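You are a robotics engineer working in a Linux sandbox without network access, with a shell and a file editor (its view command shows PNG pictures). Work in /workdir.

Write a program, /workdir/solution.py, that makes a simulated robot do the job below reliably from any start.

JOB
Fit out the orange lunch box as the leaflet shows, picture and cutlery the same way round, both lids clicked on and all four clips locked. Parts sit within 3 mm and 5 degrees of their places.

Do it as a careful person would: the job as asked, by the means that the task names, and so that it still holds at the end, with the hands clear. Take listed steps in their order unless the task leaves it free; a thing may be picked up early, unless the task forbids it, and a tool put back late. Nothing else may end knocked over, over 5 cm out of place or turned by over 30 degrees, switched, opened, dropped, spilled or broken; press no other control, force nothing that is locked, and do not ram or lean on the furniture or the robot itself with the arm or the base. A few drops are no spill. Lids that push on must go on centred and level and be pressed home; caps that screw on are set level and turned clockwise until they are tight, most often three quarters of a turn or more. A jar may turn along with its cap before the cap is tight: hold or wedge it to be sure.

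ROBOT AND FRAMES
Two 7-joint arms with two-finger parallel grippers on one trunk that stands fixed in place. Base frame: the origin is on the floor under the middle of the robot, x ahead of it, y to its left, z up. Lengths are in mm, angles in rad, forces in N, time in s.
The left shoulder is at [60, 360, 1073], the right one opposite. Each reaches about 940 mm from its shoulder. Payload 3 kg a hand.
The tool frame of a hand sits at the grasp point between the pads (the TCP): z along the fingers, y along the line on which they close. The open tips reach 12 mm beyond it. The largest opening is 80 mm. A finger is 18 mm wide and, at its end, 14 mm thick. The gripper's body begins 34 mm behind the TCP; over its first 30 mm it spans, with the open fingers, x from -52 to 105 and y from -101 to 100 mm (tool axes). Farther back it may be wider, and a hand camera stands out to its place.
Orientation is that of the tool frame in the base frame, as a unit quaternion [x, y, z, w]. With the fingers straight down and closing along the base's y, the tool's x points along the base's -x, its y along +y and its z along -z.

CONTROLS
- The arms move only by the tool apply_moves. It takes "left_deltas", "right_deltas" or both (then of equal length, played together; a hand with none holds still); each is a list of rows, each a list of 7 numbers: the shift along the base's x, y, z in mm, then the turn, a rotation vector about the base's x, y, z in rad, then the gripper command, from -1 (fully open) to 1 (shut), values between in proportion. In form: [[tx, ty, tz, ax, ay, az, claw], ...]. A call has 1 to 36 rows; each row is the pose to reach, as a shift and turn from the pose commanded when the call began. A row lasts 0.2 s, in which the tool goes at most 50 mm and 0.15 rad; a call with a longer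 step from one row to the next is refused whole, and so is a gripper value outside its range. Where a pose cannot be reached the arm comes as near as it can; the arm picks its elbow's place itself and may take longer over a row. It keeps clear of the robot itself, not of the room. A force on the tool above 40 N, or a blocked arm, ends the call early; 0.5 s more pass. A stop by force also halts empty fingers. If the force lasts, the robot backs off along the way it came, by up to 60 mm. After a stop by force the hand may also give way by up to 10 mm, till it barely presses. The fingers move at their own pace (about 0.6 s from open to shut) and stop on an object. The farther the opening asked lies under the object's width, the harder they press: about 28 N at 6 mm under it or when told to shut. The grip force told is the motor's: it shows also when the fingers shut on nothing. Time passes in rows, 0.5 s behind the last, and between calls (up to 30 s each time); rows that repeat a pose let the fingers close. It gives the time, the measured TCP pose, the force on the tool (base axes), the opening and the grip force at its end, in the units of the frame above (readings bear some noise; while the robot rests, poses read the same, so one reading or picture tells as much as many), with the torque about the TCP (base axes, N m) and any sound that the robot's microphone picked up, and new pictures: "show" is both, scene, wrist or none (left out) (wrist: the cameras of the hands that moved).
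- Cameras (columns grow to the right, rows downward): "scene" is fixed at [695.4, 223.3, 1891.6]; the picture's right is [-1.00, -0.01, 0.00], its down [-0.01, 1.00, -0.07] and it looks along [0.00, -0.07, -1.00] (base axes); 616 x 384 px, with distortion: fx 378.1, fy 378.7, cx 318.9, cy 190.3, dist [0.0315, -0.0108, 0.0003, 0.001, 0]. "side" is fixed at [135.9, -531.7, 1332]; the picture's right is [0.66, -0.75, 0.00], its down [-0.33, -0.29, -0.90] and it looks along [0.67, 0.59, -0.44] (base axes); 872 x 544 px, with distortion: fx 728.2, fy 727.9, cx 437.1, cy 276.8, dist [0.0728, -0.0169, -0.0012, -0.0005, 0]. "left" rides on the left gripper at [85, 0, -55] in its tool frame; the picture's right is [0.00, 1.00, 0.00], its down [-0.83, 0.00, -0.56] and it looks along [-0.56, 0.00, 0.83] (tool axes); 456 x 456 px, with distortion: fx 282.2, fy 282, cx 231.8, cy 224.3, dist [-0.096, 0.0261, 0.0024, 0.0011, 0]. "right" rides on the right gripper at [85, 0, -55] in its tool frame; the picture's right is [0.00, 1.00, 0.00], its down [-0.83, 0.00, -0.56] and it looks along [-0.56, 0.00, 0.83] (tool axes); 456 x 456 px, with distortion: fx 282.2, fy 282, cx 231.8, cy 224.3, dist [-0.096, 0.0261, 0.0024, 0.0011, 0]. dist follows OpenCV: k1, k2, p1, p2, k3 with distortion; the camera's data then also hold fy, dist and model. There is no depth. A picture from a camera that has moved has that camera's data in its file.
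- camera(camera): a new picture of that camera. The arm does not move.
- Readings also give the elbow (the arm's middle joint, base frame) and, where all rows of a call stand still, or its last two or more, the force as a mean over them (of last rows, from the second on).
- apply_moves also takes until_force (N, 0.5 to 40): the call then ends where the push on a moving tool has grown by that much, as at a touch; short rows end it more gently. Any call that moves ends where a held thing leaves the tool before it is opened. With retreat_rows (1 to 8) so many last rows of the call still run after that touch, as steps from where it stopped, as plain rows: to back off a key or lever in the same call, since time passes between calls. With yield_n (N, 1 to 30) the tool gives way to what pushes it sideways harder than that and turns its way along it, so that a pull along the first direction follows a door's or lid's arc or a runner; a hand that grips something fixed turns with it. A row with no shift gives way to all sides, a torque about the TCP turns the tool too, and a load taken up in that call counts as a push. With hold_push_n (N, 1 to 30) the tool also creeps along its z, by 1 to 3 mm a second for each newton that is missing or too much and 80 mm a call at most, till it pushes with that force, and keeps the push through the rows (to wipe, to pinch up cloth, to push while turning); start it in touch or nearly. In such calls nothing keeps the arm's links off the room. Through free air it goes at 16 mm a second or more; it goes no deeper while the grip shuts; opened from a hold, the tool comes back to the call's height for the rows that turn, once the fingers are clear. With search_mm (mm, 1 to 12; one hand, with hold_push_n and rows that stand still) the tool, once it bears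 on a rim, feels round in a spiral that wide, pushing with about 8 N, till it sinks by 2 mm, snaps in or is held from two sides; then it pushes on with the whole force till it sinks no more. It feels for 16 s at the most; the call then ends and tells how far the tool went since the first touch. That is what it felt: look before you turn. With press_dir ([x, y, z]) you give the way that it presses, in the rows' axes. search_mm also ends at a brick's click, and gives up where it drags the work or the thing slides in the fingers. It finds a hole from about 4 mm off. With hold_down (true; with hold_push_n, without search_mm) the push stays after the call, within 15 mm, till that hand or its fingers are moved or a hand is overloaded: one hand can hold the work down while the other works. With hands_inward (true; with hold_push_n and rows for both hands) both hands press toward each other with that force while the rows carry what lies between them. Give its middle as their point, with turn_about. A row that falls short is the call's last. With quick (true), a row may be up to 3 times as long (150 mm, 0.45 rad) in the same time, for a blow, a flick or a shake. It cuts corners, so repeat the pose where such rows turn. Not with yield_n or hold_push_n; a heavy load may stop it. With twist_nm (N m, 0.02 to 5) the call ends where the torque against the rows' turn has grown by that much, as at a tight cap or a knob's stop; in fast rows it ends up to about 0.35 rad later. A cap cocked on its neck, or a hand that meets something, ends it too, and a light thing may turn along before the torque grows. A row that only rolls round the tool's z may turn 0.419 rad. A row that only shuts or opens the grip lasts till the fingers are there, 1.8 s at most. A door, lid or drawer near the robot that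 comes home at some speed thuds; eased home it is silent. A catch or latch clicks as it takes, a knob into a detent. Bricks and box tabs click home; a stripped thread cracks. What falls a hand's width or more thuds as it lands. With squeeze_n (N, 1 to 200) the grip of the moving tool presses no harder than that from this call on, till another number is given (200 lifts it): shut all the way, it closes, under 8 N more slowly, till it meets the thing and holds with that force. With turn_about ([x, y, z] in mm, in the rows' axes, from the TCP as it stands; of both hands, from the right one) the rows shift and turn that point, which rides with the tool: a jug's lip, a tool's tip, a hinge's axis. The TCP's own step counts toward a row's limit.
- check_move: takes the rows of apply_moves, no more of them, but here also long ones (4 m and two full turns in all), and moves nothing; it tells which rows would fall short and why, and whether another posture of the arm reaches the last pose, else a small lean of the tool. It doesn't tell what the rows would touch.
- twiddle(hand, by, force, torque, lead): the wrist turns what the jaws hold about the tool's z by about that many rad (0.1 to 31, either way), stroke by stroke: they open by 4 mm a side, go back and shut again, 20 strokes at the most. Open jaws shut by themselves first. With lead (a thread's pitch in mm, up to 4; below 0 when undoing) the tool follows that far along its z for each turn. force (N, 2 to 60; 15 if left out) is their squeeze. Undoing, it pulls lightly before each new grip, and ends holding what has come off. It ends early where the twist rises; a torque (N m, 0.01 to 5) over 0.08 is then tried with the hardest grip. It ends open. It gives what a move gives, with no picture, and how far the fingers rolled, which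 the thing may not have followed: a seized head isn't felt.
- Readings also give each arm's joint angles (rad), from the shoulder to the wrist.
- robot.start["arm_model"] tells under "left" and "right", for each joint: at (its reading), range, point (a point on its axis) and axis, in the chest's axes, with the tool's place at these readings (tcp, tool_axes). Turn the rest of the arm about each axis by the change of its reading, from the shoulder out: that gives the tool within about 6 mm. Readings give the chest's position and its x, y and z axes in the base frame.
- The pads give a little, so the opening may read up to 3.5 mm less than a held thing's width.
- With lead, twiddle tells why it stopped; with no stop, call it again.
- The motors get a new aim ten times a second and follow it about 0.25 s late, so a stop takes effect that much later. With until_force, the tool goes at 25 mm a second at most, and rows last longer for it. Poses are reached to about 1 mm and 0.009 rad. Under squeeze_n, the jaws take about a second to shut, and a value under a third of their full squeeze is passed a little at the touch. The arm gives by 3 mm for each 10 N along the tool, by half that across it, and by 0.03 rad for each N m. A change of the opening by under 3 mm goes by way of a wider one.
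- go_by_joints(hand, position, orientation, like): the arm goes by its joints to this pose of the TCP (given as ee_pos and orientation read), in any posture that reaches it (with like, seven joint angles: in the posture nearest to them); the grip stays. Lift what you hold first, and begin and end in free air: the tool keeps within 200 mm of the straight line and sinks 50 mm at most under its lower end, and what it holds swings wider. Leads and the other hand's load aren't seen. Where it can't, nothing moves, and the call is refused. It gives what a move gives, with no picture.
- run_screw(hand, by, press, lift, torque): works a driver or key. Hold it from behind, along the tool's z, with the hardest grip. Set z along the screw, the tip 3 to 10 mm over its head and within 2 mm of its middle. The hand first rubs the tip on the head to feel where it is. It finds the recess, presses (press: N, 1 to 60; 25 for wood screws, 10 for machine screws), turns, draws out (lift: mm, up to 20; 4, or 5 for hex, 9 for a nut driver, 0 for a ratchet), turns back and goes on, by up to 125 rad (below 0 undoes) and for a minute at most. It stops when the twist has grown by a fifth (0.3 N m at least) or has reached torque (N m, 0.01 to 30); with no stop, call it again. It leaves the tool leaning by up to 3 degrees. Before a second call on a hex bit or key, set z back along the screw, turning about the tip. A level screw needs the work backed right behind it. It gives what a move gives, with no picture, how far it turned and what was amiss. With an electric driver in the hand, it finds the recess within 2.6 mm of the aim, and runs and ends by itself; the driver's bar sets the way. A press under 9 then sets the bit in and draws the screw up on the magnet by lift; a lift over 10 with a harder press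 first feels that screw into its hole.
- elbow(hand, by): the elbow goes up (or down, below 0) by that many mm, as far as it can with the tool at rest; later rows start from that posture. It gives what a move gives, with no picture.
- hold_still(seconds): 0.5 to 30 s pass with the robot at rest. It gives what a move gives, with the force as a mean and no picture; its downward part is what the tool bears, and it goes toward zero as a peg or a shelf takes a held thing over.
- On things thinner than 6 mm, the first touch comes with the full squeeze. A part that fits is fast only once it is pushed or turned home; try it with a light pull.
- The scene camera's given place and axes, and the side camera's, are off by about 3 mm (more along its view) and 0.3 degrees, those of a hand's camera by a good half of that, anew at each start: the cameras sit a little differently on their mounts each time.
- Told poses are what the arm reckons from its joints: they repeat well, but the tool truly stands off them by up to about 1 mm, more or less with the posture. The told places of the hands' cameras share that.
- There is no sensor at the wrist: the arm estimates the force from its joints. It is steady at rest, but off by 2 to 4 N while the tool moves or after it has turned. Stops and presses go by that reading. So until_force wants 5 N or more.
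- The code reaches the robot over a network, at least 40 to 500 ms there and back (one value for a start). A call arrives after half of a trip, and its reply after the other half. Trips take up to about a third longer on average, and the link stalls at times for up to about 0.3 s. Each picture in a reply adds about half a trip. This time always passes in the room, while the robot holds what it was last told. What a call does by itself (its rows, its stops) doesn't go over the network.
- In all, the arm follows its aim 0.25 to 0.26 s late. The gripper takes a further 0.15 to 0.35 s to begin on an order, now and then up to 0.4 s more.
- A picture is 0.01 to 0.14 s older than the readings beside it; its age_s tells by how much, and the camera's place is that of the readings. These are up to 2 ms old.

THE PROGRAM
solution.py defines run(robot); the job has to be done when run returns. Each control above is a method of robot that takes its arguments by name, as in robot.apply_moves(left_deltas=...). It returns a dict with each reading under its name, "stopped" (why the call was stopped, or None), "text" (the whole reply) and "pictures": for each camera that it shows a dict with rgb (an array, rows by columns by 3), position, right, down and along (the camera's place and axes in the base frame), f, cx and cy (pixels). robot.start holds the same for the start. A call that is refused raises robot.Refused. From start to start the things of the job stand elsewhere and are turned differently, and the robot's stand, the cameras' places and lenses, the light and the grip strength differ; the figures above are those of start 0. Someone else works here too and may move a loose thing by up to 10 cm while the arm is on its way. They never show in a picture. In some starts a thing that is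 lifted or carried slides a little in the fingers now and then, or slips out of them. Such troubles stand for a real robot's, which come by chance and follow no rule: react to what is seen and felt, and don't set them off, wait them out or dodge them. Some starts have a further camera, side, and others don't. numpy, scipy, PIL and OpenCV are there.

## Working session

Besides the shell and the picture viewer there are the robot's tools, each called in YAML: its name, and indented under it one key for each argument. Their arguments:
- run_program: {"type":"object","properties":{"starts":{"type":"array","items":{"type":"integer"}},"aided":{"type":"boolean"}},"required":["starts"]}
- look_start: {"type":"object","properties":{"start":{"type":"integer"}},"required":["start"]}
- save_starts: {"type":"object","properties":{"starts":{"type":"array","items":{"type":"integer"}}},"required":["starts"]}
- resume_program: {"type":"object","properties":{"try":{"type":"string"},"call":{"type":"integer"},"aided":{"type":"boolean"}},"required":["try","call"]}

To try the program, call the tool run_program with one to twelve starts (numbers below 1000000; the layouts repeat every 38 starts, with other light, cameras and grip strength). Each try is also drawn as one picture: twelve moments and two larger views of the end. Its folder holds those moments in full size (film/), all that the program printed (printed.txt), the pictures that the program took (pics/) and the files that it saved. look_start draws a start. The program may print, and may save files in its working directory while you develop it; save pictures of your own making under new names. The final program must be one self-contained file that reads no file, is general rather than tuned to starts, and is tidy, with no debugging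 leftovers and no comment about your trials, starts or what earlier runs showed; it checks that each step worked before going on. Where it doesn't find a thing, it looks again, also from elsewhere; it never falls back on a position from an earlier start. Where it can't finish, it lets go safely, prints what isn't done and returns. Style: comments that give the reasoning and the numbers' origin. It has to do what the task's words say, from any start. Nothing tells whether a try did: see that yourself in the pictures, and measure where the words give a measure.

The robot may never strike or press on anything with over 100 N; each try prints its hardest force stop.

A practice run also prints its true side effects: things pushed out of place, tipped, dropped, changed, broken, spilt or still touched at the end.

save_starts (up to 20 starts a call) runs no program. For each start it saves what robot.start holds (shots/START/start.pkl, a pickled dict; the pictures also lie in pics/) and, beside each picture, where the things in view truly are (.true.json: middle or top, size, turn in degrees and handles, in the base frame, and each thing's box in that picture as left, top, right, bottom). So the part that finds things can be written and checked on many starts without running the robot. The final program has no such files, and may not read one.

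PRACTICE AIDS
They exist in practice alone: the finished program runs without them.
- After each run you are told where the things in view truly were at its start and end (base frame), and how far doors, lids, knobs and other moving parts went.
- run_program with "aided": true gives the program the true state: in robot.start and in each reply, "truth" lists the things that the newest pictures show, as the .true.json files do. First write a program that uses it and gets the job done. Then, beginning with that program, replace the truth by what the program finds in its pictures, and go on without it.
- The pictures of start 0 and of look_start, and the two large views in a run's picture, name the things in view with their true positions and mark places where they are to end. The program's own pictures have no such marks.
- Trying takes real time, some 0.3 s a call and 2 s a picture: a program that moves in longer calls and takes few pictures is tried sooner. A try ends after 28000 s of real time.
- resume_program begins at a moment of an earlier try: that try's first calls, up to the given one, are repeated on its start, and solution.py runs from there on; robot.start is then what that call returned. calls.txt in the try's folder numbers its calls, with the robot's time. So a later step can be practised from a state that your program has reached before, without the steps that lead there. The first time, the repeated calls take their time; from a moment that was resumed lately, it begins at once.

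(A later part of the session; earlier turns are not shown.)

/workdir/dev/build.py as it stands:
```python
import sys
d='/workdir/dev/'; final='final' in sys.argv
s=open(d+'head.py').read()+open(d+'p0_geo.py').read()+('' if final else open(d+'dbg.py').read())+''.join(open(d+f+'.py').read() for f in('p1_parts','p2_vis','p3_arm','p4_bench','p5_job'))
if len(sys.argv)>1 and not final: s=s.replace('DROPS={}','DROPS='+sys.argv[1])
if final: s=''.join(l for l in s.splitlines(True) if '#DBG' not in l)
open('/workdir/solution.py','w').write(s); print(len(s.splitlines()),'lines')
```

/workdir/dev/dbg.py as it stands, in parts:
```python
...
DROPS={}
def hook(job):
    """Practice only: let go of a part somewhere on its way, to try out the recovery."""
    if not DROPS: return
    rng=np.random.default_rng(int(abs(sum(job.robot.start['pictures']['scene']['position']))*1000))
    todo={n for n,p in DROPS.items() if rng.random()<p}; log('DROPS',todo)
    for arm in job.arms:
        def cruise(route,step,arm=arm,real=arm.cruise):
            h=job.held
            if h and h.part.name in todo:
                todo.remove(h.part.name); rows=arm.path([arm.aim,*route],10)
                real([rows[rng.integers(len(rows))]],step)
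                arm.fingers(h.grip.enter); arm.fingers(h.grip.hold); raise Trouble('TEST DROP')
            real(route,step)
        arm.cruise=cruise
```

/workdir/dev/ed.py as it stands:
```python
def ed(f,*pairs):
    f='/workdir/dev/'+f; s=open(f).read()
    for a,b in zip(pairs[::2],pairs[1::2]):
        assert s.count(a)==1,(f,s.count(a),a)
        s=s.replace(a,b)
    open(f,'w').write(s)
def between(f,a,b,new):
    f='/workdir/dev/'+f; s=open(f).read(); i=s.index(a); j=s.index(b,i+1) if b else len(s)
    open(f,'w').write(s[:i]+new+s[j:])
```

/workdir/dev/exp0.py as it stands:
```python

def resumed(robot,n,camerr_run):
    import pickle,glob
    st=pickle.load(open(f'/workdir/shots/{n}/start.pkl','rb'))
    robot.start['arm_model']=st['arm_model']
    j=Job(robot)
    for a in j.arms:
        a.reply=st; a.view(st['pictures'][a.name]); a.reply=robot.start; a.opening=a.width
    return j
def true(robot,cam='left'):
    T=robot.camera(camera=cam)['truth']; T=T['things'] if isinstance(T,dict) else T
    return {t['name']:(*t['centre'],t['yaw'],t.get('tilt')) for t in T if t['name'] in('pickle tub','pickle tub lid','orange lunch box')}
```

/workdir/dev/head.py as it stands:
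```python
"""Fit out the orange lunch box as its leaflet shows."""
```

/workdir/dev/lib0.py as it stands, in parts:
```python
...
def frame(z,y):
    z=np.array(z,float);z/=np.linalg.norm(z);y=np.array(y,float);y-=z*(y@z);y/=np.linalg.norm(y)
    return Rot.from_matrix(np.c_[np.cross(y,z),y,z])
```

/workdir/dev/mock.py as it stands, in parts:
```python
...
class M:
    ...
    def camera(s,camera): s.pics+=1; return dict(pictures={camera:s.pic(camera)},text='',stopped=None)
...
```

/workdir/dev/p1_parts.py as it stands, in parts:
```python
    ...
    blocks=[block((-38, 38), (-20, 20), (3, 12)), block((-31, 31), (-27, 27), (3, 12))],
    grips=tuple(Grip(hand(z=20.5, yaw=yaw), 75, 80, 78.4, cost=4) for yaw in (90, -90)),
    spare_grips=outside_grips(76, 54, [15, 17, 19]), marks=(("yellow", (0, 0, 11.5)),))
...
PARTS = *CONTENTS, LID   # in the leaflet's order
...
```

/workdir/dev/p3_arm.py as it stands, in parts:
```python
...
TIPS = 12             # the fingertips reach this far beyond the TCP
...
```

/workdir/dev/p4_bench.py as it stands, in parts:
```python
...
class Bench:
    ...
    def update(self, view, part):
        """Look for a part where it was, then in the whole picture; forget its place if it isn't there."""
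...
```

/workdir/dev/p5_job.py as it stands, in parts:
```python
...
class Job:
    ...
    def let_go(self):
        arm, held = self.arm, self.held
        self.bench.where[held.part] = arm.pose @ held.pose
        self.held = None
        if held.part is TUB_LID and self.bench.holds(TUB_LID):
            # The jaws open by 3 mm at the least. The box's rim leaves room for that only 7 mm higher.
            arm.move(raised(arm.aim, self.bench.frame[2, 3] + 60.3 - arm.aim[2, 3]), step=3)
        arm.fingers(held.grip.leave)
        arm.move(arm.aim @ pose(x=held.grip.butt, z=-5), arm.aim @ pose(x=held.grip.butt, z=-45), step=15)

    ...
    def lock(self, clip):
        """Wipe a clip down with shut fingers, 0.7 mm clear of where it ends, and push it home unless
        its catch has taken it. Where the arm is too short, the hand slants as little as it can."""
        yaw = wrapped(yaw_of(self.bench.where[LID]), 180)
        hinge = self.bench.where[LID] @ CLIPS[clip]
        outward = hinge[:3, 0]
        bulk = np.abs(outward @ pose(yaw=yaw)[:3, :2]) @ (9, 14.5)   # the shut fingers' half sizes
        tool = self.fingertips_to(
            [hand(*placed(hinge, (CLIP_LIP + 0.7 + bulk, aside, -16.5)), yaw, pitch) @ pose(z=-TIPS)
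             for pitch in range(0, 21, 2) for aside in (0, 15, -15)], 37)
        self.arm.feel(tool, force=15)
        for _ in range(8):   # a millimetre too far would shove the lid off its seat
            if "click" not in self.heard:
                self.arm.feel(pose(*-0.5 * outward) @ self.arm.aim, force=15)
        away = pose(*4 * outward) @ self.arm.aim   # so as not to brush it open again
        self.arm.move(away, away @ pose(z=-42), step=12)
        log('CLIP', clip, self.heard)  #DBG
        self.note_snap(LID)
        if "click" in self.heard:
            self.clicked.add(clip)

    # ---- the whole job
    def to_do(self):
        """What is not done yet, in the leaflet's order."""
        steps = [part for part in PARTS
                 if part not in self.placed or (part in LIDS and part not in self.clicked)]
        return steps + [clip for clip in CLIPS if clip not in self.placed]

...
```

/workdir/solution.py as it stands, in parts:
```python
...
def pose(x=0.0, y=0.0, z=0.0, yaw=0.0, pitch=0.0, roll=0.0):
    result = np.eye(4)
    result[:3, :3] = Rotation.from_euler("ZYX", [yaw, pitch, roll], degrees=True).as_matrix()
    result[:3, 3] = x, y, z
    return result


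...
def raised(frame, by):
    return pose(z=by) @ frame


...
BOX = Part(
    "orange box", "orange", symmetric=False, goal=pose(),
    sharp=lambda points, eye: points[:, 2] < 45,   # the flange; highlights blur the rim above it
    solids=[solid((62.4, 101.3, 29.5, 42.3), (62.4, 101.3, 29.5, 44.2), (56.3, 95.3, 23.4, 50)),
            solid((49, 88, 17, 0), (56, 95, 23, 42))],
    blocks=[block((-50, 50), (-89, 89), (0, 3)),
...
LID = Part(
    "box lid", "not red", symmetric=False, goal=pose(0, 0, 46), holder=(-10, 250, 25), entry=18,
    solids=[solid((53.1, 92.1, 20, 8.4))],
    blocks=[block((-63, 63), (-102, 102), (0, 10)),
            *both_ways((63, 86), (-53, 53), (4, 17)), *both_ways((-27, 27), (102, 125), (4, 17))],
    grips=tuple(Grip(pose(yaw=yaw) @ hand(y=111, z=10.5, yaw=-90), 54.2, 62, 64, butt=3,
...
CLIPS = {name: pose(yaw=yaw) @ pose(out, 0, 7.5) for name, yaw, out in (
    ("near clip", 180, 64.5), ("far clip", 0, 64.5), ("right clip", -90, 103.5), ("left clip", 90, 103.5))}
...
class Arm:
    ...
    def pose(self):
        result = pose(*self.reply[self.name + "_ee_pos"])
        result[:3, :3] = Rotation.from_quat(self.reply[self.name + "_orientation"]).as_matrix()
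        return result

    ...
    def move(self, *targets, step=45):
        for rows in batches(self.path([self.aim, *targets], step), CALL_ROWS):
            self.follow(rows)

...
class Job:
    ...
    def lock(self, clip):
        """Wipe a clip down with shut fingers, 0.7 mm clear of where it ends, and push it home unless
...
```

```bash
cd /workdir/dev && for n in 68 71 72; do ./lg 042_start$n | awk '/^STEP near/{n=1} /^CLIP near/{n=0} n' | sed 's/ e-\?[0-9]* yaw.* F/ F/; s/ w 0.0 [0-9.]*//' | tr '\n' ';'; echo; ./lg 042_start$n | grep -B2 "^STEP near" | head -1; done; ./lg 042_start72 | grep -A14 -m1 "^PUT div" | grep -E "LOOK|measure|INSP" | sed 's/| tub .*| box/| box/' | cut -c1-150; ./lg 042_start77 | grep -B6 -A16 "^TROUBLE" | sed 's/| tub .*| box/| box/; s/ e-\?[0-9]* yaw.* err/ err/' | cut -c1-130
```

```text
STEP near clip; 333.9 l [-81. -10.6 86.6] F -1.7 0.8 -2.9; 334.9 l [-81. -10.7 86.6] F -2.8 0.6 -2.8; 335.9 l [-81. -10.7 86.6] F -2.6 0.2 -2.8; 339.9 l [-80.6 -10.6 48.6] F 2.0 -1.0 1.2; 341.1 l [-80.6 -10.6 48.8] F -0.5 0.0 0.1; 342.1 l [-80.6 -10.6 48.7] F -0.5 -0.3 -0.1; 343.2 l [-79.5 -10.5 48.8] F 0.0 1.8 -0.5; 344.3 l [-79.4 -10.6 49.] F 0.3 0.1 0.1; 345.4 l [-79. -11.1 48.6] F -2.3 -0.8 0.6 heard: pop, click; 347.0 l [-83. -11. 90.6] F 0.3 -1.6 -0.8 heard: snap;
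 measure box lid free 1.00 flat 0.99 seen 1.00 [-0.9 -11.2 46. 0 0 -0.4] free-flat [0 0.1 0.6 -0.2 -0.1 -0.1]
STEP near clip; 410.6 l [-81.6 -0.5 86.5] F 3.2 -0.3 -0.2; 414.4 l [-82. -0.9 49.2] F 0.7 -0.6 -0.4; 415.3 l [-82. -0.9 49.3] F -0.5 -0.4 -0.4; 416.3 l [-80.4 -0.1 49.1] F -0.8 0.3 0.0; 417.2 l [-80.4 -0.1 49.1] F -0.1 0.3 -0.2; 418.2 l [-79.9 -0.5 49.5] F -1.7 0.1 1.0 heard: pop, click; 419.8 l [-83.6 -0.2 91.] F -0.4 0.5 -0.3 heard: snap;
 measure box lid free 1.00 flat 1.00 seen 1.00 [-1.7 0 46. 0 0 0.4] free-flat [0 0.1 0.4 -0.1 0 -0.]
STEP near clip; 491.3 l [-80.8 -7.3 86.3] F -0.1 1.1 1.0; 495.5 l [-80.2 -8. 48.7] F 0.3 0.8 -0.3; 496.8 l [-80.2 -8. 48.8] F -0.4 0.0 0.5; 498.2 l [-80.3 -8. 48.7] F 0.0 -0.1 -0.6; 499.4 l [-79.1 -7.8 48.7] F 0.4 0.7 -0.4 heard: pop, click; 501.2 l [-83.3 -7.4 90.6] F 1.5 -1.0 -1.1 heard: snap;
 measure box lid free 1.00 flat 1.00 seen 1.00 [-0.5 -5.8 46. 0 0 1.2] free-flat [0 0 0.6 0 0.1 -0.]
 LOOK 4 | div 787 167 794 y0 t0 | box 785 184 794 y0 t0
 measure orange box free 0.95 flat 0.95 seen 1.00 [0 -0.7 0 0 0 0.2] free-flat [-0.1 0 0 0.1 0.2 0.]
 measure divider free 0.93 flat 0.94 seen 1.00 [2.2 -18.4 3. 0 0 0.3] free-flat [-3.4 0.5 5. -0.1 -1.9 0.2]
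INSPECT divider 2.1 mm 0.1 deg [2.1 0.3 0 0 0 0.1]
 35.7 l [-5.9 -160.4 63.7] err [-0.1 -0.2 0.7] F -0.5 -1.3 -2.9 w 20.0 0.0
 38.8 l [-5.5 -160.3 39.4] err [0.3 -0.1 0.4] F -1.4 1.8 2.0 w 20.0 0.1
 40.1 l [-5.5 -160.3 39.5] err [0.3 -0.1 0.5] F -1.3 1.5 2.0 w 2.6 21.0
 41.3 l [-6.1 -160.8 59.2] err [-0.3 -0.6 0.2] F -0.3 2.0 1.4 w 2.6 21.3
 42.6 l [-5.5 -159.5 114.1] err [0.4 0.8 0.1] F 2.5 0.9 1.2 w 2.6 21.3
 44.0 l [-2.7 -85.6 113.1] err [-3. -67.6 0.6] F 0.4 1.9 2.1 w 0.0 16.0 stopped in row 4 (left hand): the held thing left the tool
TROUBLE the left arm did not get there: stopped in row 4 (left hand): the held thing left the tool; the commanded pose is now the 
 44.9 l [-2.7 -87.9 113.3] err [0 -2.3 0.2] F 1.0 0.7 1.0 w 0.0 16.4
 45.8 l [-2.6 -88.1 117.6] err [0.1 -2.5 -0.5] F 1.6 0.8 0.4 w 0.0 15.8
 47.3 l [-2.9 -87.6 170.2] err [-0.1 0.5 0.2] F 1.9 1.0 2.5 w 80.0 0.0
 LOOK 3 | div 681 123 791 y0 t6 | box 685 285 794 y0 t0
 measure divider free 0.00 flat 0.00 seen 0.00 [-54.5 57.7 3. 0 0 89.9] free-flat [0 0 -43.7 0 0 -0.]
 measure divider free 0.99 flat 0.00 seen 1.00 [18.5 -179.6 0 0 0 0.1] free-flat [0 0 -31. -3.3 -0.3 -0.]
 measure divider free 0.00 flat 0.00 seen 0.00 [-54.2 62.7 3. 0 0 89.9] free-flat [0 0 -43.7 0 0 -0.]
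 48.8 l [0 -0.3 160.9] err [0 -0.3 0.9] F 0.9 0.5 2.6 w 80.0 0.0
 LOOK 4 | div 681 123 791 y0 t6 | box 685 285 794 y0 t0
 measure orange box free 0.98 flat 0.97 seen 1.00 [0.4 -0.6 0 0 0 0.1] free-flat [-0.1 0 -0.6 -0.1 0.2 -0.]
STEP divider
 51.0 l [15.4 -247.5 182.9] err [0 0 0.3] F -0.8 3.1 1.2 w 80.0 0.0
 52.0 l [20.1 -328.9 189.4] err [-0.4 1. -0.6] F 1.1 1.9 1.0 w 80.0 0.0
 LOOK 5 | div 681 123 791 y0 t6 | box 685 285 794 y0 t0
 measure divider free 0.82 flat 0.00 seen 0.84 [29.6 -131.1 0 0 0 -0.6] free-flat [0 0 -35.3 5.8 -0.8 -0.]
 measure divider free 0.83 flat 0.00 seen 0.82 [33.3 -128.5 0 0 0 -3.6] free-flat [0 0 -38.5 5.9 -4.8 -0.]
```

```bash
cd /workdir/dev && grep -E " 339.9 s" ../runs/042_start68/calls.txt; grep roughness ../runs/042_start68/log.txt; cat > exp.py <<'E'
def run(robot):
    j=resumed(robot,30,''); a=j.arm; a.opening=0; B=pose(*O); ORIGIN[:]=B[:3,3]
    j.bench.frame=B; j.bench.where[BOX]=B@pose(-.9,-11.2,0,-.4); j.bench.where[LID]=B@pose(-.9,-11.2,46,-.4)
    def T(tag):
        T=[]
        for c in ('left','scene'):
            t=robot.camera(camera=c)['truth']; T+=t['things'] if isinstance(t,dict) else t
        print(tag,j.heard,{t['name'][17:22]:t['now'] for t in T if t['name'].startswith('orange') and 'now' in t}); j.heard.clear()
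    away=pose(x=-4)@a.aim; a.move(away,raised(away,42),step=12); T('near')
    for c in list(CLIPS)[1:]+['near clip']:
        j.lock(c); T(c)
E
echo "O=[$(grep roughness ../runs/042_start68/log.txt | sed 's/.*\[//' | awk '{print $1","$2","$3}')]" >> exp.py; python3 build.py; cat exp0.py exp.py >> ../solution.py; tail -1 ../solution.py
```

```text
217 339.9 s apply_moves
roughness 0.005698686 0.018736571 [684.7  84.4 769.2   0.    0.   -0.2]
1371 lines
O=[684.7,84.4,769.2]
```

resume_program:
  try: "042_start68"
  call: 217
  aided: true

```text
start 68: the program ran to its end; ended at 388 s after 37 calls; force stops 0; side effects: none; picture: runs/043_start68/film.png
truly, at the start (base frame, mm): lunch box divider middle [680.0, -75.0, 791.0], turned -90.0 degrees; pickle tub middle [716.0, -353.0, 776.0], turned 73.0 degrees; small spoon middle [647.0, -200.0, 784.0], turned -90.0 degrees; small fork middle [605.0, -200.0, 783.0], turned -90.0 degrees; pickle tub lid middle [721.0, -240.0, 775.0], turned -90.0 degrees; balloon lunch box lid middle [675.0, 335.0, 799.0], turned -90.0 degrees; purple lunch box left end clip middle [695.0, -530.0, 932.0], turned to -0.0 degrees (shut 0.0, open 110.0); orange lunch box right end clip middle [675.0, 222.0, 805.0], turned to 110.0 degrees (shut 0.0, open 110.0); orange lunch box near side clip middle [600.0, 335.0, 805.0], turned to 110.0 degrees (shut 0.0, open 110.0); orange lunch box middle [685.0, 85.0, 794.0], turned -90.0 degrees; lunch box work board middle [665.0, 85.0, 779.0], turned -90.0 degrees; orange lunch box far side clip middle [750.0, 335.0, 805.0], turned to 110.0 degrees (shut 0.0, open 110.0); purple lunch box near side clip middle [636.0, -633.0, 932.0], turned to -0.0 degrees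 (shut 0.0, open 110.0); purple lunch box lid middle [700.0, -630.0, 941.0], turned -87.0 degrees; purple lunch box middle [700.0, -630.0, 915.0], turned -87.0 degrees; lunch box leaflet middle [879.0, 99.0, 893.0], turned -90.0 degrees
truly, at the end (base frame, mm): lunch box divider middle [687.0, 56.0, 794.0], turned -91.0 degrees; pickle tub middle [686.0, 21.0, 788.0], turned 90.0 degrees; small spoon middle [708.0, 108.0, 792.0], turned -90.0 degrees; small fork middle [668.0, 111.0, 791.0], turned -91.0 degrees; pickle tub lid middle [686.0, 20.0, 807.0], turned -91.0 degrees; balloon lunch box lid middle [687.0, 74.0, 820.0], turned -91.0 degrees; orange lunch box near side clip middle [622.0, 74.0, 811.0], turned to 0.4 degrees (shut 0.0, open 110.0); orange lunch box middle [687.0, 74.0, 794.0], turned -91.0 degrees; lunch box work board middle [665.0, 85.0, 779.0], turned -90.0 degrees; orange lunch box right end clip middle [686.0, -31.0, 812.0], turned to 0.3 degrees (shut 0.0, open 110.0); orange lunch box left end clip middle [688.0, 178.0, 812.0], turned to 0.3 degrees (shut 0.0, open 110.0); orange lunch box far side clip middle [753.0, 73.0, 811.0], turned to 0.3 degrees (shut 0.0, open 110.0); lunch box leaflet middle [879.0, 99.0, 893.0], turned -90.0 degrees; purple lunch box near side clip middle [636.0, -633.0, 932.0], turned to -0.0 degrees (shut 0.0, open 110.0); purple lunch box left end clip middle [695.0, -530.0, 932.0], turned to -0.0 degrees (shut 0.0, open 110.0); purple lunch box lid middle [700.0, -630.0, 941.0], turned -87.0 degrees
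truly, parts that move: purple lunch box left end clip turns from 0 (shut) to 110 (open) degrees: -0 at the start, -0 to -0 on the way, -0 at the end; orange lunch box right end clip turns from 0 (shut) to 110 (open) degrees: 110 at the start, 0.2 to 110 on the way, 0.3 at the end; orange lunch box near side clip turns from 0 (shut) to 110 (open) degrees: 110 at the start, 0.4 to 110 on the way, 0.4 at the end; orange lunch box far side clip turns from 0 (shut) to 110 (open) degrees: 110 at the start, 0.2 to 110 on the way, 0.3 at the end; purple lunch box near side clip turns from 0 (shut) to 110 (open) degrees: -0 at the start, -0 to -0 on the way, -0 at the end; pink lunch box right end clip turns from 0 (shut) to 110 (open) degrees: -0 at the start, -0 to -0 on the way, -0 at the end; purple lunch box far side clip turns from 0 (shut) to 110 (open) degrees: -0 at the start, -0 to -0 on the way, -0 at the end; right bench cupboard door turns from 0 (shut) to 108 (open) degrees: 0 at the start, 0 to 0 on the way, 0 at the end
near [] {'near ': 0.9, 'right': 109.9, 'left ': 105.6, 'far s': 109.9}
far clip ['click', 'click'] {'far s': 0.2, 'right': 109.9, 'left ': 105.6, 'near ': 0.6}
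right clip ['click'] {'right': 0.2, 'near ': 0.5, 'far s': 0.3, 'left ': 105.6}
left clip ['click'] {'left ': 0.2, 'near ': 0.5, 'far s': 0.3, 'right': 0.3}
near clip [] {'near ': 0.4, 'right': 0.3, 'left ': 0.3, 'far s': 0.3}
```

```bash
cd /workdir/dev && cat > t.py <<'E'
from ed import *
ed('p5_job.py','''            # The jaws open by 3 mm at the least. The box's rim leaves room for that only 7 mm higher.
            arm.move(raised(arm.aim, self.bench.frame[2, 3] + 60.3 - arm.aim[2, 3]), step=3)
''','''            # Opened inside the box's rim, 50 mm high, the fingers would wedge and lift the box.
            arm.move(raised(arm.aim, self.bench.frame[2, 3] + 51 + TIPS - arm.aim[2, 3]), step=3)
''','''        for _ in range(8):   # a millimetre too far would shove the lid off its seat
''','''        for _ in range(8 if self.tries[clip] > 1 else 0):
''','''        if "click" in self.heard:
            self.clicked.add(clip)
''','''        # The first clip often stays a degree open until the opposite one centres the lid; then both click.
        silent = [other for other in CLIPS if self.tries[other] and other not in self.clicked | {clip}]
        self.clicked.update([clip, *silent][:self.heard.count("click")])
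''','''0.7 mm clear of where it ends, and push it home unless
        its catch has taken it. Where the arm is too short, the hand slants as little as it can."""''','''0.7 mm clear of where it ends, so that its catch takes it;
        on a second try, push it home. Where the arm is too short, the hand slants as little as it can."""''',
'''steps + [clip for clip in CLIPS if clip not in self.placed]''','''steps + sorted((clip for clip in CLIPS if clip not in self.placed), key=lambda clip: self.tries[clip])''')
ed('p1_parts.py','75, 80, 78.4, cost=4','75, 80, 80, cost=4')
ed('dbg.py','''    for arm in job.arms:
''','''    full=job.to_do; last=max([i for i,p in enumerate(PARTS) if p.name in todo],default=0)
    job.to_do=lambda: [s for s in full() if s in PARTS[:last+1]]
    globals()['TRIES']=DROPS.get('tries',4)
    for arm in job.arms:
''','if rng.random()<p}',"if rng.random()<p and n!='tries'}")
E
python3 t.py; python3 build.py "{'divider':1,'tries':1}"
```

```text
1375 lines
```

run_program:
  starts: [100,101,102,103,104,105]
  aided: true

```text
start 100: the program ran to its end; ended at 58 s after 47 calls; force stops 0; side effects: none; picture: runs/044_start100/film.png
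truly, at the start (base frame, mm): lunch box divider middle [630.0, 25.0, 791.0], turned -90.0 degrees; pickle tub middle [671.0, -50.0, 785.0], turned -90.0 degrees; small spoon middle [597.0, -100.0, 784.0], turned -90.0 degrees; small fork middle [555.0, -100.0, 783.0], turned -90.0 degrees; pickle tub lid middle [587.0, -239.0, 766.0], turned -91.0 degrees; balloon lunch box lid middle [625.0, 435.0, 799.0], turned -90.0 degrees; purple lunch box left end clip middle [645.0, -430.0, 932.0], turned to -0.0 degrees (shut 0.0, open 110.0); orange lunch box right end clip middle [625.0, 321.0, 805.0], turned to 110.0 degrees (shut 0.0, open 110.0); orange lunch box middle [635.0, 185.0, 794.0], turned -90.0 degrees; purple lunch box lid middle [650.0, -530.0, 941.0], turned -87.0 degrees; lunch box work board middle [615.0, 185.0, 779.0], turned -90.0 degrees; purple lunch box far side clip middle [714.0, -527.0, 932.0], turned to -0.0 degrees (shut 0.0, open 110.0); purple lunch box near side clip middle [585.0, -533.0, 932.0], turned to -0.0 degrees (shut 0.0, open 110.0); orange lunch box near side clip middle [550.0, 435.0, 805.0], turned to 110.0 degrees (shut 0.0, open 110.0); purple lunch box middle [650.0, -530.0, 915.0], turned -87.0 degrees; lunch box leaflet middle [829.0, 199.0, 893.0], turned -90.0 degrees
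truly, at the end (base frame, mm): lunch box divider middle [635.0, 142.0, 787.0], turned -87.0 degrees; pickle tub middle [671.0, -50.0, 785.0], turned -90.0 degrees; small spoon middle [597.0, -100.0, 784.0], turned -90.0 degrees; small fork middle [555.0, -100.0, 783.0], turned -90.0 degrees; pickle tub lid middle [587.0, -239.0, 766.0], turned -91.0 degrees; balloon lunch box lid middle [625.0, 435.0, 799.0], turned -90.0 degrees; purple lunch box near side clip middle [585.0, -533.0, 932.0], turned to -0.0 degrees (shut 0.0, open 110.0); orange lunch box near side clip middle [550.0, 435.0, 805.0], turned to 110.0 degrees (shut 0.0, open 110.0); purple lunch box left end clip middle [645.0, -430.0, 932.0], turned to -0.0 degrees (shut 0.0, open 110.0); purple lunch box lid middle [650.0, -530.0, 941.0], turned -87.0 degrees; purple lunch box middle [650.0, -530.0, 915.0], turned -87.0 degrees; orange lunch box left end clip middle [625.0, 548.0, 805.0], turned to 110.0 degrees (shut 0.0, open 110.0); purple lunch box right end clip middle [655.0, -631.0, 932.0], turned to -0.0 degrees (shut 0.0, open 110.0); orange lunch box right end clip middle [625.0, 321.0, 805.0], turned to 110.0 degrees (shut 0.0, open 110.0); orange lunch box far side clip middle [700.0, 435.0, 805.0], turned to 110.0 degrees (shut 0.0, open 110.0); lunch box work board middle [615.0, 185.0, 779.0], turned -90.0 degrees
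truly, parts that move: purple lunch box left end clip turns from 0 (shut) to 110 (open) degrees: -0 at the start, -0 to -0 on the way, -0 at the end; orange lunch box right end clip turns from 0 (shut) to 110 (open) degrees: 110 at the start, 110 to 110 on the way, 110 at the end; purple lunch box far side clip turns from 0 (shut) to 110 (open) degrees: -0 at the start, -0 to -0 on the way, -0 at the end; purple lunch box near side clip turns from 0 (shut) to 110 (open) degrees: -0 at the start, -0 to -0 on the way, -0 at the end; orange lunch box near side clip turns from 0 (shut) to 110 (open) degrees: 110 at the start, 110 to 110 on the way, 110 at the end; orange lunch box far side clip turns from 0 (shut) to 110 (open) degrees: 110 at the start, 110 to 110 on the way, 110 at the end; orange lunch box left end clip turns from 0 (shut) to 110 (open) degrees: 110 at the start, 110 to 110 on the way, 110 at the end; purple lunch box right end clip turns from 0 (shut) to 110 (open) degrees: -0 at the start, -0 to -0 on the way, -0 at the end
TEST DROP
Not done: divider

start 101: the program ran to its end; ended at 78 s after 52 calls; force stops 0; side effects: none; picture: runs/044_start101/film.png
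truly, at the start (base frame, mm): lunch box divider middle [680.0, -25.0, 791.0], turned -90.0 degrees; pickle tub middle [804.0, -234.0, 776.0], turned 23.0 degrees; small spoon middle [647.0, -150.0, 784.0], turned -90.0 degrees; small fork middle [605.0, -150.0, 783.0], turned -90.0 degrees; pickle tub lid middle [717.0, -142.0, 775.0], turned 86.0 degrees; balloon lunch box lid middle [675.0, 385.0, 799.0], turned -90.0 degrees; purple lunch box left end clip middle [695.0, -480.0, 932.0], turned to -0.0 degrees (shut 0.0, open 110.0); orange lunch box right end clip middle [675.0, 272.0, 805.0], turned to 110.0 degrees (shut 0.0, open 110.0); orange lunch box near side clip middle [600.0, 385.0, 805.0], turned to 110.0 degrees (shut 0.0, open 110.0); orange lunch box middle [685.0, 135.0, 794.0], turned -90.0 degrees; lunch box work board middle [665.0, 135.0, 779.0], turned -90.0 degrees; purple lunch box lid middle [700.0, -580.0, 941.0], turned -87.0 degrees; purple lunch box middle [700.0, -580.0, 915.0], turned -87.0 degrees; purple lunch box far side clip middle [764.0, -577.0, 932.0], turned to -0.0 degrees (shut 0.0, open 110.0)
truly, at the end (base frame, mm): lunch box divider middle [683.0, 80.0, 794.0], turned -89.0 degrees; pickle tub middle [804.0, -234.0, 776.0], turned 23.0 degrees; small spoon middle [647.0, -150.0, 784.0], turned -90.0 degrees; small fork middle [605.0, -150.0, 783.0], turned -90.0 degrees; pickle tub lid middle [717.0, -142.0, 775.0], turned 86.0 degrees; balloon lunch box lid middle [675.0, 385.0, 799.0], turned -90.0 degrees; purple lunch box near side clip middle [636.0, -583.0, 932.0], turned to -0.0 degrees (shut 0.0, open 110.0); orange lunch box near side clip middle [600.0, 385.0, 805.0], turned to 110.0 degrees (shut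 0.0, open 110.0); purple lunch box left end clip middle [695.0, -480.0, 932.0], turned to -0.0 degrees (shut 0.0, open 110.0); purple lunch box lid middle [700.0, -580.0, 941.0], turned -87.0 degrees; purple lunch box middle [700.0, -580.0, 915.0], turned -87.0 degrees; orange lunch box left end clip middle [675.0, 498.0, 805.0], turned to 110.0 degrees (shut 0.0, open 110.0); orange lunch box right end clip middle [675.0, 272.0, 805.0], turned to 110.0 degrees (shut 0.0, open 110.0); orange lunch box far side clip middle [750.0, 385.0, 805.0], turned to 110.0 degrees (shut 0.0, open 110.0)
truly, parts that move: purple lunch box left end clip turns from 0 (shut) to 110 (open) degrees: -0 at the start, -0 to -0 on the way, -0 at the end; orange lunch box right end clip turns from 0 (shut) to 110 (open) degrees: 110 at the start, 110 to 110 on the way, 110 at the end; orange lunch box near side clip turns from 0 (shut) to 110 (open) degrees: 110 at the start, 110 to 110 on the way, 110 at the end; purple lunch box far side clip turns from 0 (shut) to 110 (open) degrees: -0 at the start, -0 to -0 on the way, -0 at the end; orange lunch box far side clip turns from 0 (shut) to 110 (open) degrees: 110 at the start, 110 to 110 on the way, 110 at the end; orange lunch box left end clip turns from 0 (shut) to 110 (open) degrees: 110 at the start, 110 to 110 on the way, 110 at the end; right bench cupboard door turns from 0 (shut) to 108 (open) degrees: 0 at the start, 0 to 0 on the way, 0 at the end; purple lunch box near side clip turns from 0 (shut) to 110 (open) degrees: -0 at the start, -0 to -0 on the way, -0 at the end
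TEST DROP
Not done: divider

start 102: the program ran to its end; ended at 58 s after 40 calls; force stops 0; side effects: none; picture: runs/044_start102/film.png
truly, at the start (base frame, mm): lunch box divider middle [730.0, 25.0, 791.0], turned -90.0 degrees; pickle tub middle [743.0, -275.0, 776.0], turned -51.0 degrees; small spoon middle [697.0, -100.0, 784.0], turned -90.0 degrees; small fork middle [655.0, -100.0, 783.0], turned -90.0 degrees; pickle tub lid middle [811.0, -65.0, 775.0], turned -95.0 degrees; balloon lunch box lid middle [725.0, 435.0, 799.0], turned -90.0 degrees; purple lunch box left end clip middle [745.0, -430.0, 932.0], turned to -0.0 degrees (shut 0.0, open 110.0); purple lunch box near side clip middle [685.0, -534.0, 932.0], turned to -0.0 degrees (shut 0.0, open 110.0); orange lunch box right end clip middle [725.0, 321.0, 805.0], turned to 110.0 degrees (shut 0.0, open 110.0); orange lunch box middle [735.0, 185.0, 794.0], turned -90.0 degrees; lunch box work board middle [715.0, 185.0, 779.0], turned -90.0 degrees; purple lunch box lid middle [750.0, -530.0, 941.0], turned -87.0 degrees; purple lunch box middle [750.0, -530.0, 915.0], turned -87.0 degrees; orange lunch box near side clip middle [650.0, 435.0, 805.0], turned to 110.0 degrees (shut 0.0, open 110.0); purple lunch box far side clip middle [814.0, -527.0, 932.0], turned to -0.0 degrees (shut 0.0, open 110.0); lunch box leaflet middle [929.0, 199.0, 893.0], turned -90.0 degrees
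truly, at the end (base frame, mm): lunch box divider middle [736.0, 50.0, 778.0], turned -95.0 degrees; pickle tub middle [743.0, -275.0, 776.0], turned -51.0 degrees; small spoon middle [697.0, -100.0, 784.0], turned -90.0 degrees; small fork middle [655.0, -100.0, 783.0], turned -90.0 degrees; pickle tub lid middle [811.0, -65.0, 775.0], turned -95.0 degrees; balloon lunch box lid middle [725.0, 435.0, 799.0], turned -90.0 degrees; purple lunch box near side clip middle [685.0, -534.0, 932.0], turned to -0.0 degrees (shut 0.0, open 110.0); orange lunch box near side clip middle [650.0, 435.0, 805.0], turned to 110.0 degrees (shut 0.0, open 110.0); purple lunch box left end clip middle [745.0, -430.0, 932.0], turned to -0.0 degrees (shut 0.0, open 110.0); purple lunch box lid middle [750.0, -530.0, 941.0], turned -87.0 degrees; purple lunch box middle [750.0, -530.0, 915.0], turned -87.0 degrees; orange lunch box left end clip middle [725.0, 548.0, 805.0], turned to 110.0 degrees (shut 0.0, open 110.0); orange lunch box right end clip middle [725.0, 321.0, 805.0], turned to 110.0 degrees (shut 0.0, open 110.0); purple lunch box far side clip middle [814.0, -527.0, 932.0], turned to -0.0 degrees (shut 0.0, open 110.0)
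truly, parts that move: purple lunch box left end clip turns from 0 (shut) to 110 (open) degrees: -0 at the start, -0 to -0 on the way, -0 at the end; purple lunch box near side clip turns from 0 (shut) to 110 (open) degrees: -0 at the start, -0 to -0 on the way, -0 at the end; orange lunch box right end clip turns from 0 (shut) to 110 (open) degrees: 110 at the start, 110 to 110 on the way, 110 at the end; orange lunch box near side clip turns from 0 (shut) to 110 (open) degrees: 110 at the start, 110 to 110 on the way, 110 at the end; purple lunch box far side clip turns from 0 (shut) to 110 (open) degrees: -0 at the start, -0 to -0 on the way, -0 at the end; orange lunch box far side clip turns from 0 (shut) to 110 (open) degrees: 110 at the start, 110 to 110 on the way, 110 at the end; orange lunch box left end clip turns from 0 (shut) to 110 (open) degrees: 110 at the start, 110 to 110 on the way, 110 at the end; right bench cupboard door turns from 0 (shut) to 108 (open) degrees: 0 at the start, 0 to 0 on the way, 0 at the end
TEST DROP
Not done: divider

start 103: the program ran to its end; ended at 60 s after 39 calls; force stops 0; side effects: none; picture: runs/044_start103/film.png
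truly, at the start (base frame, mm): lunch box divider middle [680.0, -25.0, 791.0], turned -90.0 degrees; pickle tub middle [814.0, -125.0, 776.0], turned 13.0 degrees; small spoon middle [647.0, -150.0, 784.0], turned -90.0 degrees; small fork middle [605.0, -150.0, 783.0], turned -90.0 degrees; pickle tub lid middle [616.0, -266.0, 771.0], turned -75.0 degrees; balloon lunch box lid middle [675.0, 385.0, 799.0], turned -90.0 degrees; purple lunch box left end clip middle [695.0, -480.0, 932.0], turned to -0.0 degrees (shut 0.0, open 110.0); purple lunch box near side clip middle [635.0, -584.0, 932.0], turned to -0.0 degrees (shut 0.0, open 110.0); orange lunch box right end clip middle [675.0, 271.0, 805.0], turned to 110.0 degrees (shut 0.0, open 110.0); purple lunch box lid middle [700.0, -580.0, 941.0], turned -87.0 degrees; purple lunch box middle [700.0, -580.0, 915.0], turned -87.0 degrees; orange lunch box middle [685.0, 135.0, 794.0], turned -90.0 degrees; orange lunch box near side clip middle [600.0, 385.0, 805.0], turned to 110.0 degrees (shut 0.0, open 110.0); lunch box work board middle [665.0, 135.0, 779.0], turned -90.0 degrees; orange lunch box far side clip middle [750.0, 385.0, 805.0], turned to 110.0 degrees (shut 0.0, open 110.0); lunch box leaflet middle [879.0, 149.0, 893.0], turned -90.0 degrees
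truly, at the end (base frame, mm): lunch box divider middle [686.0, 83.0, 787.0], turned -91.0 degrees; pickle tub middle [814.0, -125.0, 776.0], turned 13.0 degrees; small spoon middle [647.0, -150.0, 784.0], turned -90.0 degrees; small fork middle [605.0, -150.0, 783.0], turned -90.0 degrees; pickle tub lid middle [616.0, -266.0, 771.0], turned -75.0 degrees; balloon lunch box lid middle [675.0, 385.0, 799.0], turned -90.0 degrees; purple lunch box near side clip middle [635.0, -584.0, 932.0], turned to -0.0 degrees (shut 0.0, open 110.0); orange lunch box near side clip middle [600.0, 385.0, 805.0], turned to 110.0 degrees (shut 0.0, open 110.0); purple lunch box left end clip middle [695.0, -480.0, 932.0], turned to -0.0 degrees (shut 0.0, open 110.0); purple lunch box lid middle [700.0, -580.0, 941.0], turned -87.0 degrees; purple lunch box middle [700.0, -580.0, 915.0], turned -87.0 degrees; orange lunch box left end clip middle [675.0, 498.0, 805.0], turned to 110.0 degrees (shut 0.0, open 110.0); orange lunch box right end clip middle [675.0, 271.0, 805.0], turned to 110.0 degrees (shut 0.0, open 110.0); orange lunch box far side clip middle [750.0, 385.0, 805.0], turned to 110.0 degrees (shut 0.0, open 110.0)
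truly, parts that move: purple lunch box left end clip turns from 0 (shut) to 110 (open) degrees: -0 at the start, -0 to -0 on the way, -0 at the end; purple lunch box near side clip turns from 0 (shut) to 110 (open) degrees: -0 at the start, -0 to -0 on the way, -0 at the end; orange lunch box right end clip turns from 0 (shut) to 110 (open) degrees: 110 at the start, 110 to 110 on the way, 110 at the end; orange lunch box near side clip turns from 0 (shut) to 110 (open) degrees: 110 at the start, 110 to 110 on the way, 110 at the end; orange lunch box far side clip turns from 0 (shut) to 110 (open) degrees: 110 at the start, 110 to 110 on the way, 110 at the end; pink lunch box right end clip turns from 0 (shut) to 110 (open) degrees: -0 at the start, -0 to -0 on the way, -0 at the end; right bench cupboard door turns from 0 (shut) to 108 (open) degrees: 0 at the start, 0 to 0 on the way, 0 at the end; orange lunch box left end clip turns from 0 (shut) to 110 (open) degrees: 110 at the start, 110 to 110 on the way, 110 at the end
TEST DROP
Not done: divider

start 104: the program ran to its end; ended at 58 s after 39 calls; force stops 0; side effects: none; picture: runs/044_start104/film.png
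truly, at the start (base frame, mm): lunch box divider middle [680.0, -75.0, 791.0], turned -90.0 degrees; pickle tub middle [721.0, -150.0, 785.0], turned -90.0 degrees; small spoon middle [647.0, -200.0, 784.0], turned -90.0 degrees; small fork middle [605.0, -200.0, 783.0], turned -90.0 degrees; pickle tub lid middle [818.0, -244.0, 766.0], turned 3.0 degrees; balloon lunch box lid middle [675.0, 335.0, 799.0], turned -90.0 degrees; orange lunch box right end clip middle [675.0, 221.0, 805.0], turned to 110.0 degrees (shut 0.0, open 110.0); orange lunch box middle [685.0, 85.0, 794.0], turned -90.0 degrees; lunch box leaflet middle [879.0, 99.0, 893.0], turned -90.0 degrees; lunch box work board middle [665.0, 85.0, 779.0], turned -90.0 degrees; purple lunch box left end clip middle [695.0, -530.0, 932.0], turned to -0.0 degrees (shut 0.0, open 110.0); orange lunch box far side clip middle [750.0, 335.0, 805.0], turned to 110.0 degrees (shut 0.0, open 110.0); orange lunch box near side clip middle [600.0, 335.0, 805.0], turned to 110.0 degrees (shut 0.0, open 110.0); purple lunch box near side clip middle [635.0, -634.0, 932.0], turned to -0.0 degrees (shut 0.0, open 110.0); pink lunch box right end clip middle [1017.0, 66.0, 870.0], turned to -0.0 degrees (shut 0.0, open 110.0); purple lunch box lid middle [700.0, -630.0, 941.0], turned -87.0 degrees
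truly, at the end (base frame, mm): lunch box divider middle [684.0, 49.0, 794.0], turned -90.0 degrees; pickle tub middle [721.0, -150.0, 785.0], turned -90.0 degrees; small spoon middle [647.0, -200.0, 784.0], turned -90.0 degrees; small fork middle [605.0, -200.0, 783.0], turned -90.0 degrees; pickle tub lid middle [818.0, -244.0, 766.0], turned 3.0 degrees; balloon lunch box lid middle [675.0, 335.0, 799.0], turned -90.0 degrees; orange lunch box near side clip middle [600.0, 335.0, 805.0], turned to 110.0 degrees (shut 0.0, open 110.0); purple lunch box near side clip middle [635.0, -634.0, 932.0], turned to -0.0 degrees (shut 0.0, open 110.0); purple lunch box left end clip middle [695.0, -530.0, 932.0], turned to -0.0 degrees (shut 0.0, open 110.0); orange lunch box left end clip middle [675.0, 448.0, 805.0], turned to 110.0 degrees (shut 0.0, open 110.0); purple lunch box lid middle [700.0, -630.0, 941.0], turned -87.0 degrees; purple lunch box middle [700.0, -630.0, 915.0], turned -87.0 degrees; orange lunch box right end clip middle [675.0, 221.0, 805.0], turned to 110.0 degrees (shut 0.0, open 110.0); purple lunch box far side clip middle [764.0, -627.0, 932.0], turned to -0.0 degrees (shut 0.0, open 110.0); orange lunch box far side clip middle [750.0, 335.0, 805.0], turned to 110.0 degrees (shut 0.0, open 110.0)
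truly, parts that move: orange lunch box right end clip turns from 0 (shut) to 110 (open) degrees: 110 at the start, 110 to 110 on the way, 110 at the end; purple lunch box left end clip turns from 0 (shut) to 110 (open) degrees: -0 at the start, -0 to -0 on the way, -0 at the end; orange lunch box far side clip turns from 0 (shut) to 110 (open) degrees: 110 at the start, 110 to 110 on the way, 110 at the end; orange lunch box near side clip turns from 0 (shut) to 110 (open) degrees: 110 at the start, 110 to 110 on the way, 110 at the end; purple lunch box near side clip turns from 0 (shut) to 110 (open) degrees: -0 at the start, -0 to -0 on the way, -0 at the end; pink lunch box right end clip turns from 0 (shut) to 110 (open) degrees: -0 at the start, -0 to -0 on the way, -0 at the end; purple lunch box far side clip turns from 0 (shut) to 110 (open) degrees: -0 at the start, -0 to -0 on the way, -0 at the end; right bench cupboard door turns from 0 (shut) to 108 (open) degrees: 0 at the start, 0 to 0 on the way, 0 at the end
TEST DROP
Not done: divider

start 105: the program ran to its end; ended at 49 s after 37 calls; force stops 0; side effects: none; picture: runs/044_start105/film.png
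truly, at the start (base frame, mm): lunch box divider middle [630.0, -25.0, 791.0], turned -90.0 degrees; pickle tub middle [671.0, -100.0, 785.0], turned -90.0 degrees; small spoon middle [597.0, -150.0, 784.0], turned -90.0 degrees; small fork middle [555.0, -150.0, 783.0], turned -90.0 degrees; pickle tub lid middle [768.0, -236.0, 766.0], turned 165.0 degrees; balloon lunch box lid middle [625.0, 385.0, 799.0], turned -90.0 degrees; purple lunch box left end clip middle [645.0, -480.0, 932.0], turned to -0.0 degrees (shut 0.0, open 110.0); orange lunch box middle [635.0, 135.0, 794.0], turned -90.0 degrees; purple lunch box lid middle [650.0, -580.0, 941.0], turned -87.0 degrees; orange lunch box right end clip middle [625.0, 271.0, 805.0], turned to 110.0 degrees (shut 0.0, open 110.0); purple lunch box near side clip middle [585.0, -583.0, 932.0], turned to -0.0 degrees (shut 0.0, open 110.0); lunch box work board middle [615.0, 135.0, 779.0], turned -90.0 degrees; purple lunch box middle [650.0, -580.0, 915.0], turned -87.0 degrees; orange lunch box near side clip middle [550.0, 385.0, 805.0], turned to 110.0 degrees (shut 0.0, open 110.0); lunch box leaflet middle [829.0, 149.0, 893.0], turned -90.0 degrees; polythene bag middle [865.0, -351.0, 773.0], its own corners [[868.0, -271.0, 785.0], [919.0, -383.0, 774.0], [880.0, -424.0, 760.0], [906.0, -308.0, 772.0]], 53% lying open
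truly, at the end (base frame, mm): lunch box divider middle [633.0, 99.0, 794.0], turned -90.0 degrees; pickle tub middle [671.0, -100.0, 785.0], turned -90.0 degrees; small spoon middle [597.0, -150.0, 784.0], turned -90.0 degrees; small fork middle [555.0, -150.0, 783.0], turned -90.0 degrees; pickle tub lid middle [768.0, -236.0, 766.0], turned 165.0 degrees; balloon lunch box lid middle [625.0, 385.0, 799.0], turned -90.0 degrees; purple lunch box near side clip middle [585.0, -583.0, 932.0], turned to -0.0 degrees (shut 0.0, open 110.0); orange lunch box near side clip middle [550.0, 385.0, 805.0], turned to 110.0 degrees (shut 0.0, open 110.0); purple lunch box left end clip middle [645.0, -480.0, 932.0], turned to -0.0 degrees (shut 0.0, open 110.0); purple lunch box lid middle [650.0, -580.0, 941.0], turned -87.0 degrees; purple lunch box middle [650.0, -580.0, 915.0], turned -87.0 degrees; orange lunch box left end clip middle [625.0, 498.0, 805.0], turned to 110.0 degrees (shut 0.0, open 110.0); orange lunch box right end clip middle [625.0, 271.0, 805.0], turned to 110.0 degrees (shut 0.0, open 110.0); purple lunch box far side clip middle [714.0, -577.0, 932.0], turned to -0.0 degrees (shut 0.0, open 110.0); orange lunch box far side clip middle [700.0, 385.0, 805.0], turned to 110.0 degrees (shut 0.0, open 110.0); lunch box work board middle [615.0, 135.0, 779.0], turned -90.0 degrees
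truly, parts that move: purple lunch box left end clip turns from 0 (shut) to 110 (open) degrees: -0 at the start, -0 to -0 on the way, -0 at the end; orange lunch box right end clip turns from 0 (shut) to 110 (open) degrees: 110 at the start, 110 to 110 on the way, 110 at the end; purple lunch box near side clip turns from 0 (shut) to 110 (open) degrees: -0 at the start, -0 to -0 on the way, -0 at the end; orange lunch box near side clip turns from 0 (shut) to 110 (open) degrees: 110 at the start, 110 to 110 on the way, 110 at the end; orange lunch box far side clip turns from 0 (shut) to 110 (open) degrees: 110 at the start, 110 to 110 on the way, 110 at the end; right bench cupboard door turns from 0 (shut) to 108 (open) degrees: 0 at the start, 0 to 0 on the way, 0 at the end; orange lunch box left end clip turns from 0 (shut) to 110 (open) degrees: 110 at the start, 110 to 110 on the way, 110 at the end; purple lunch box far side clip turns from 0 (shut) to 110 (open) degrees: -0 at the start, -0 to -0 on the way, -0 at the end
TEST DROP
Not done: divider
```

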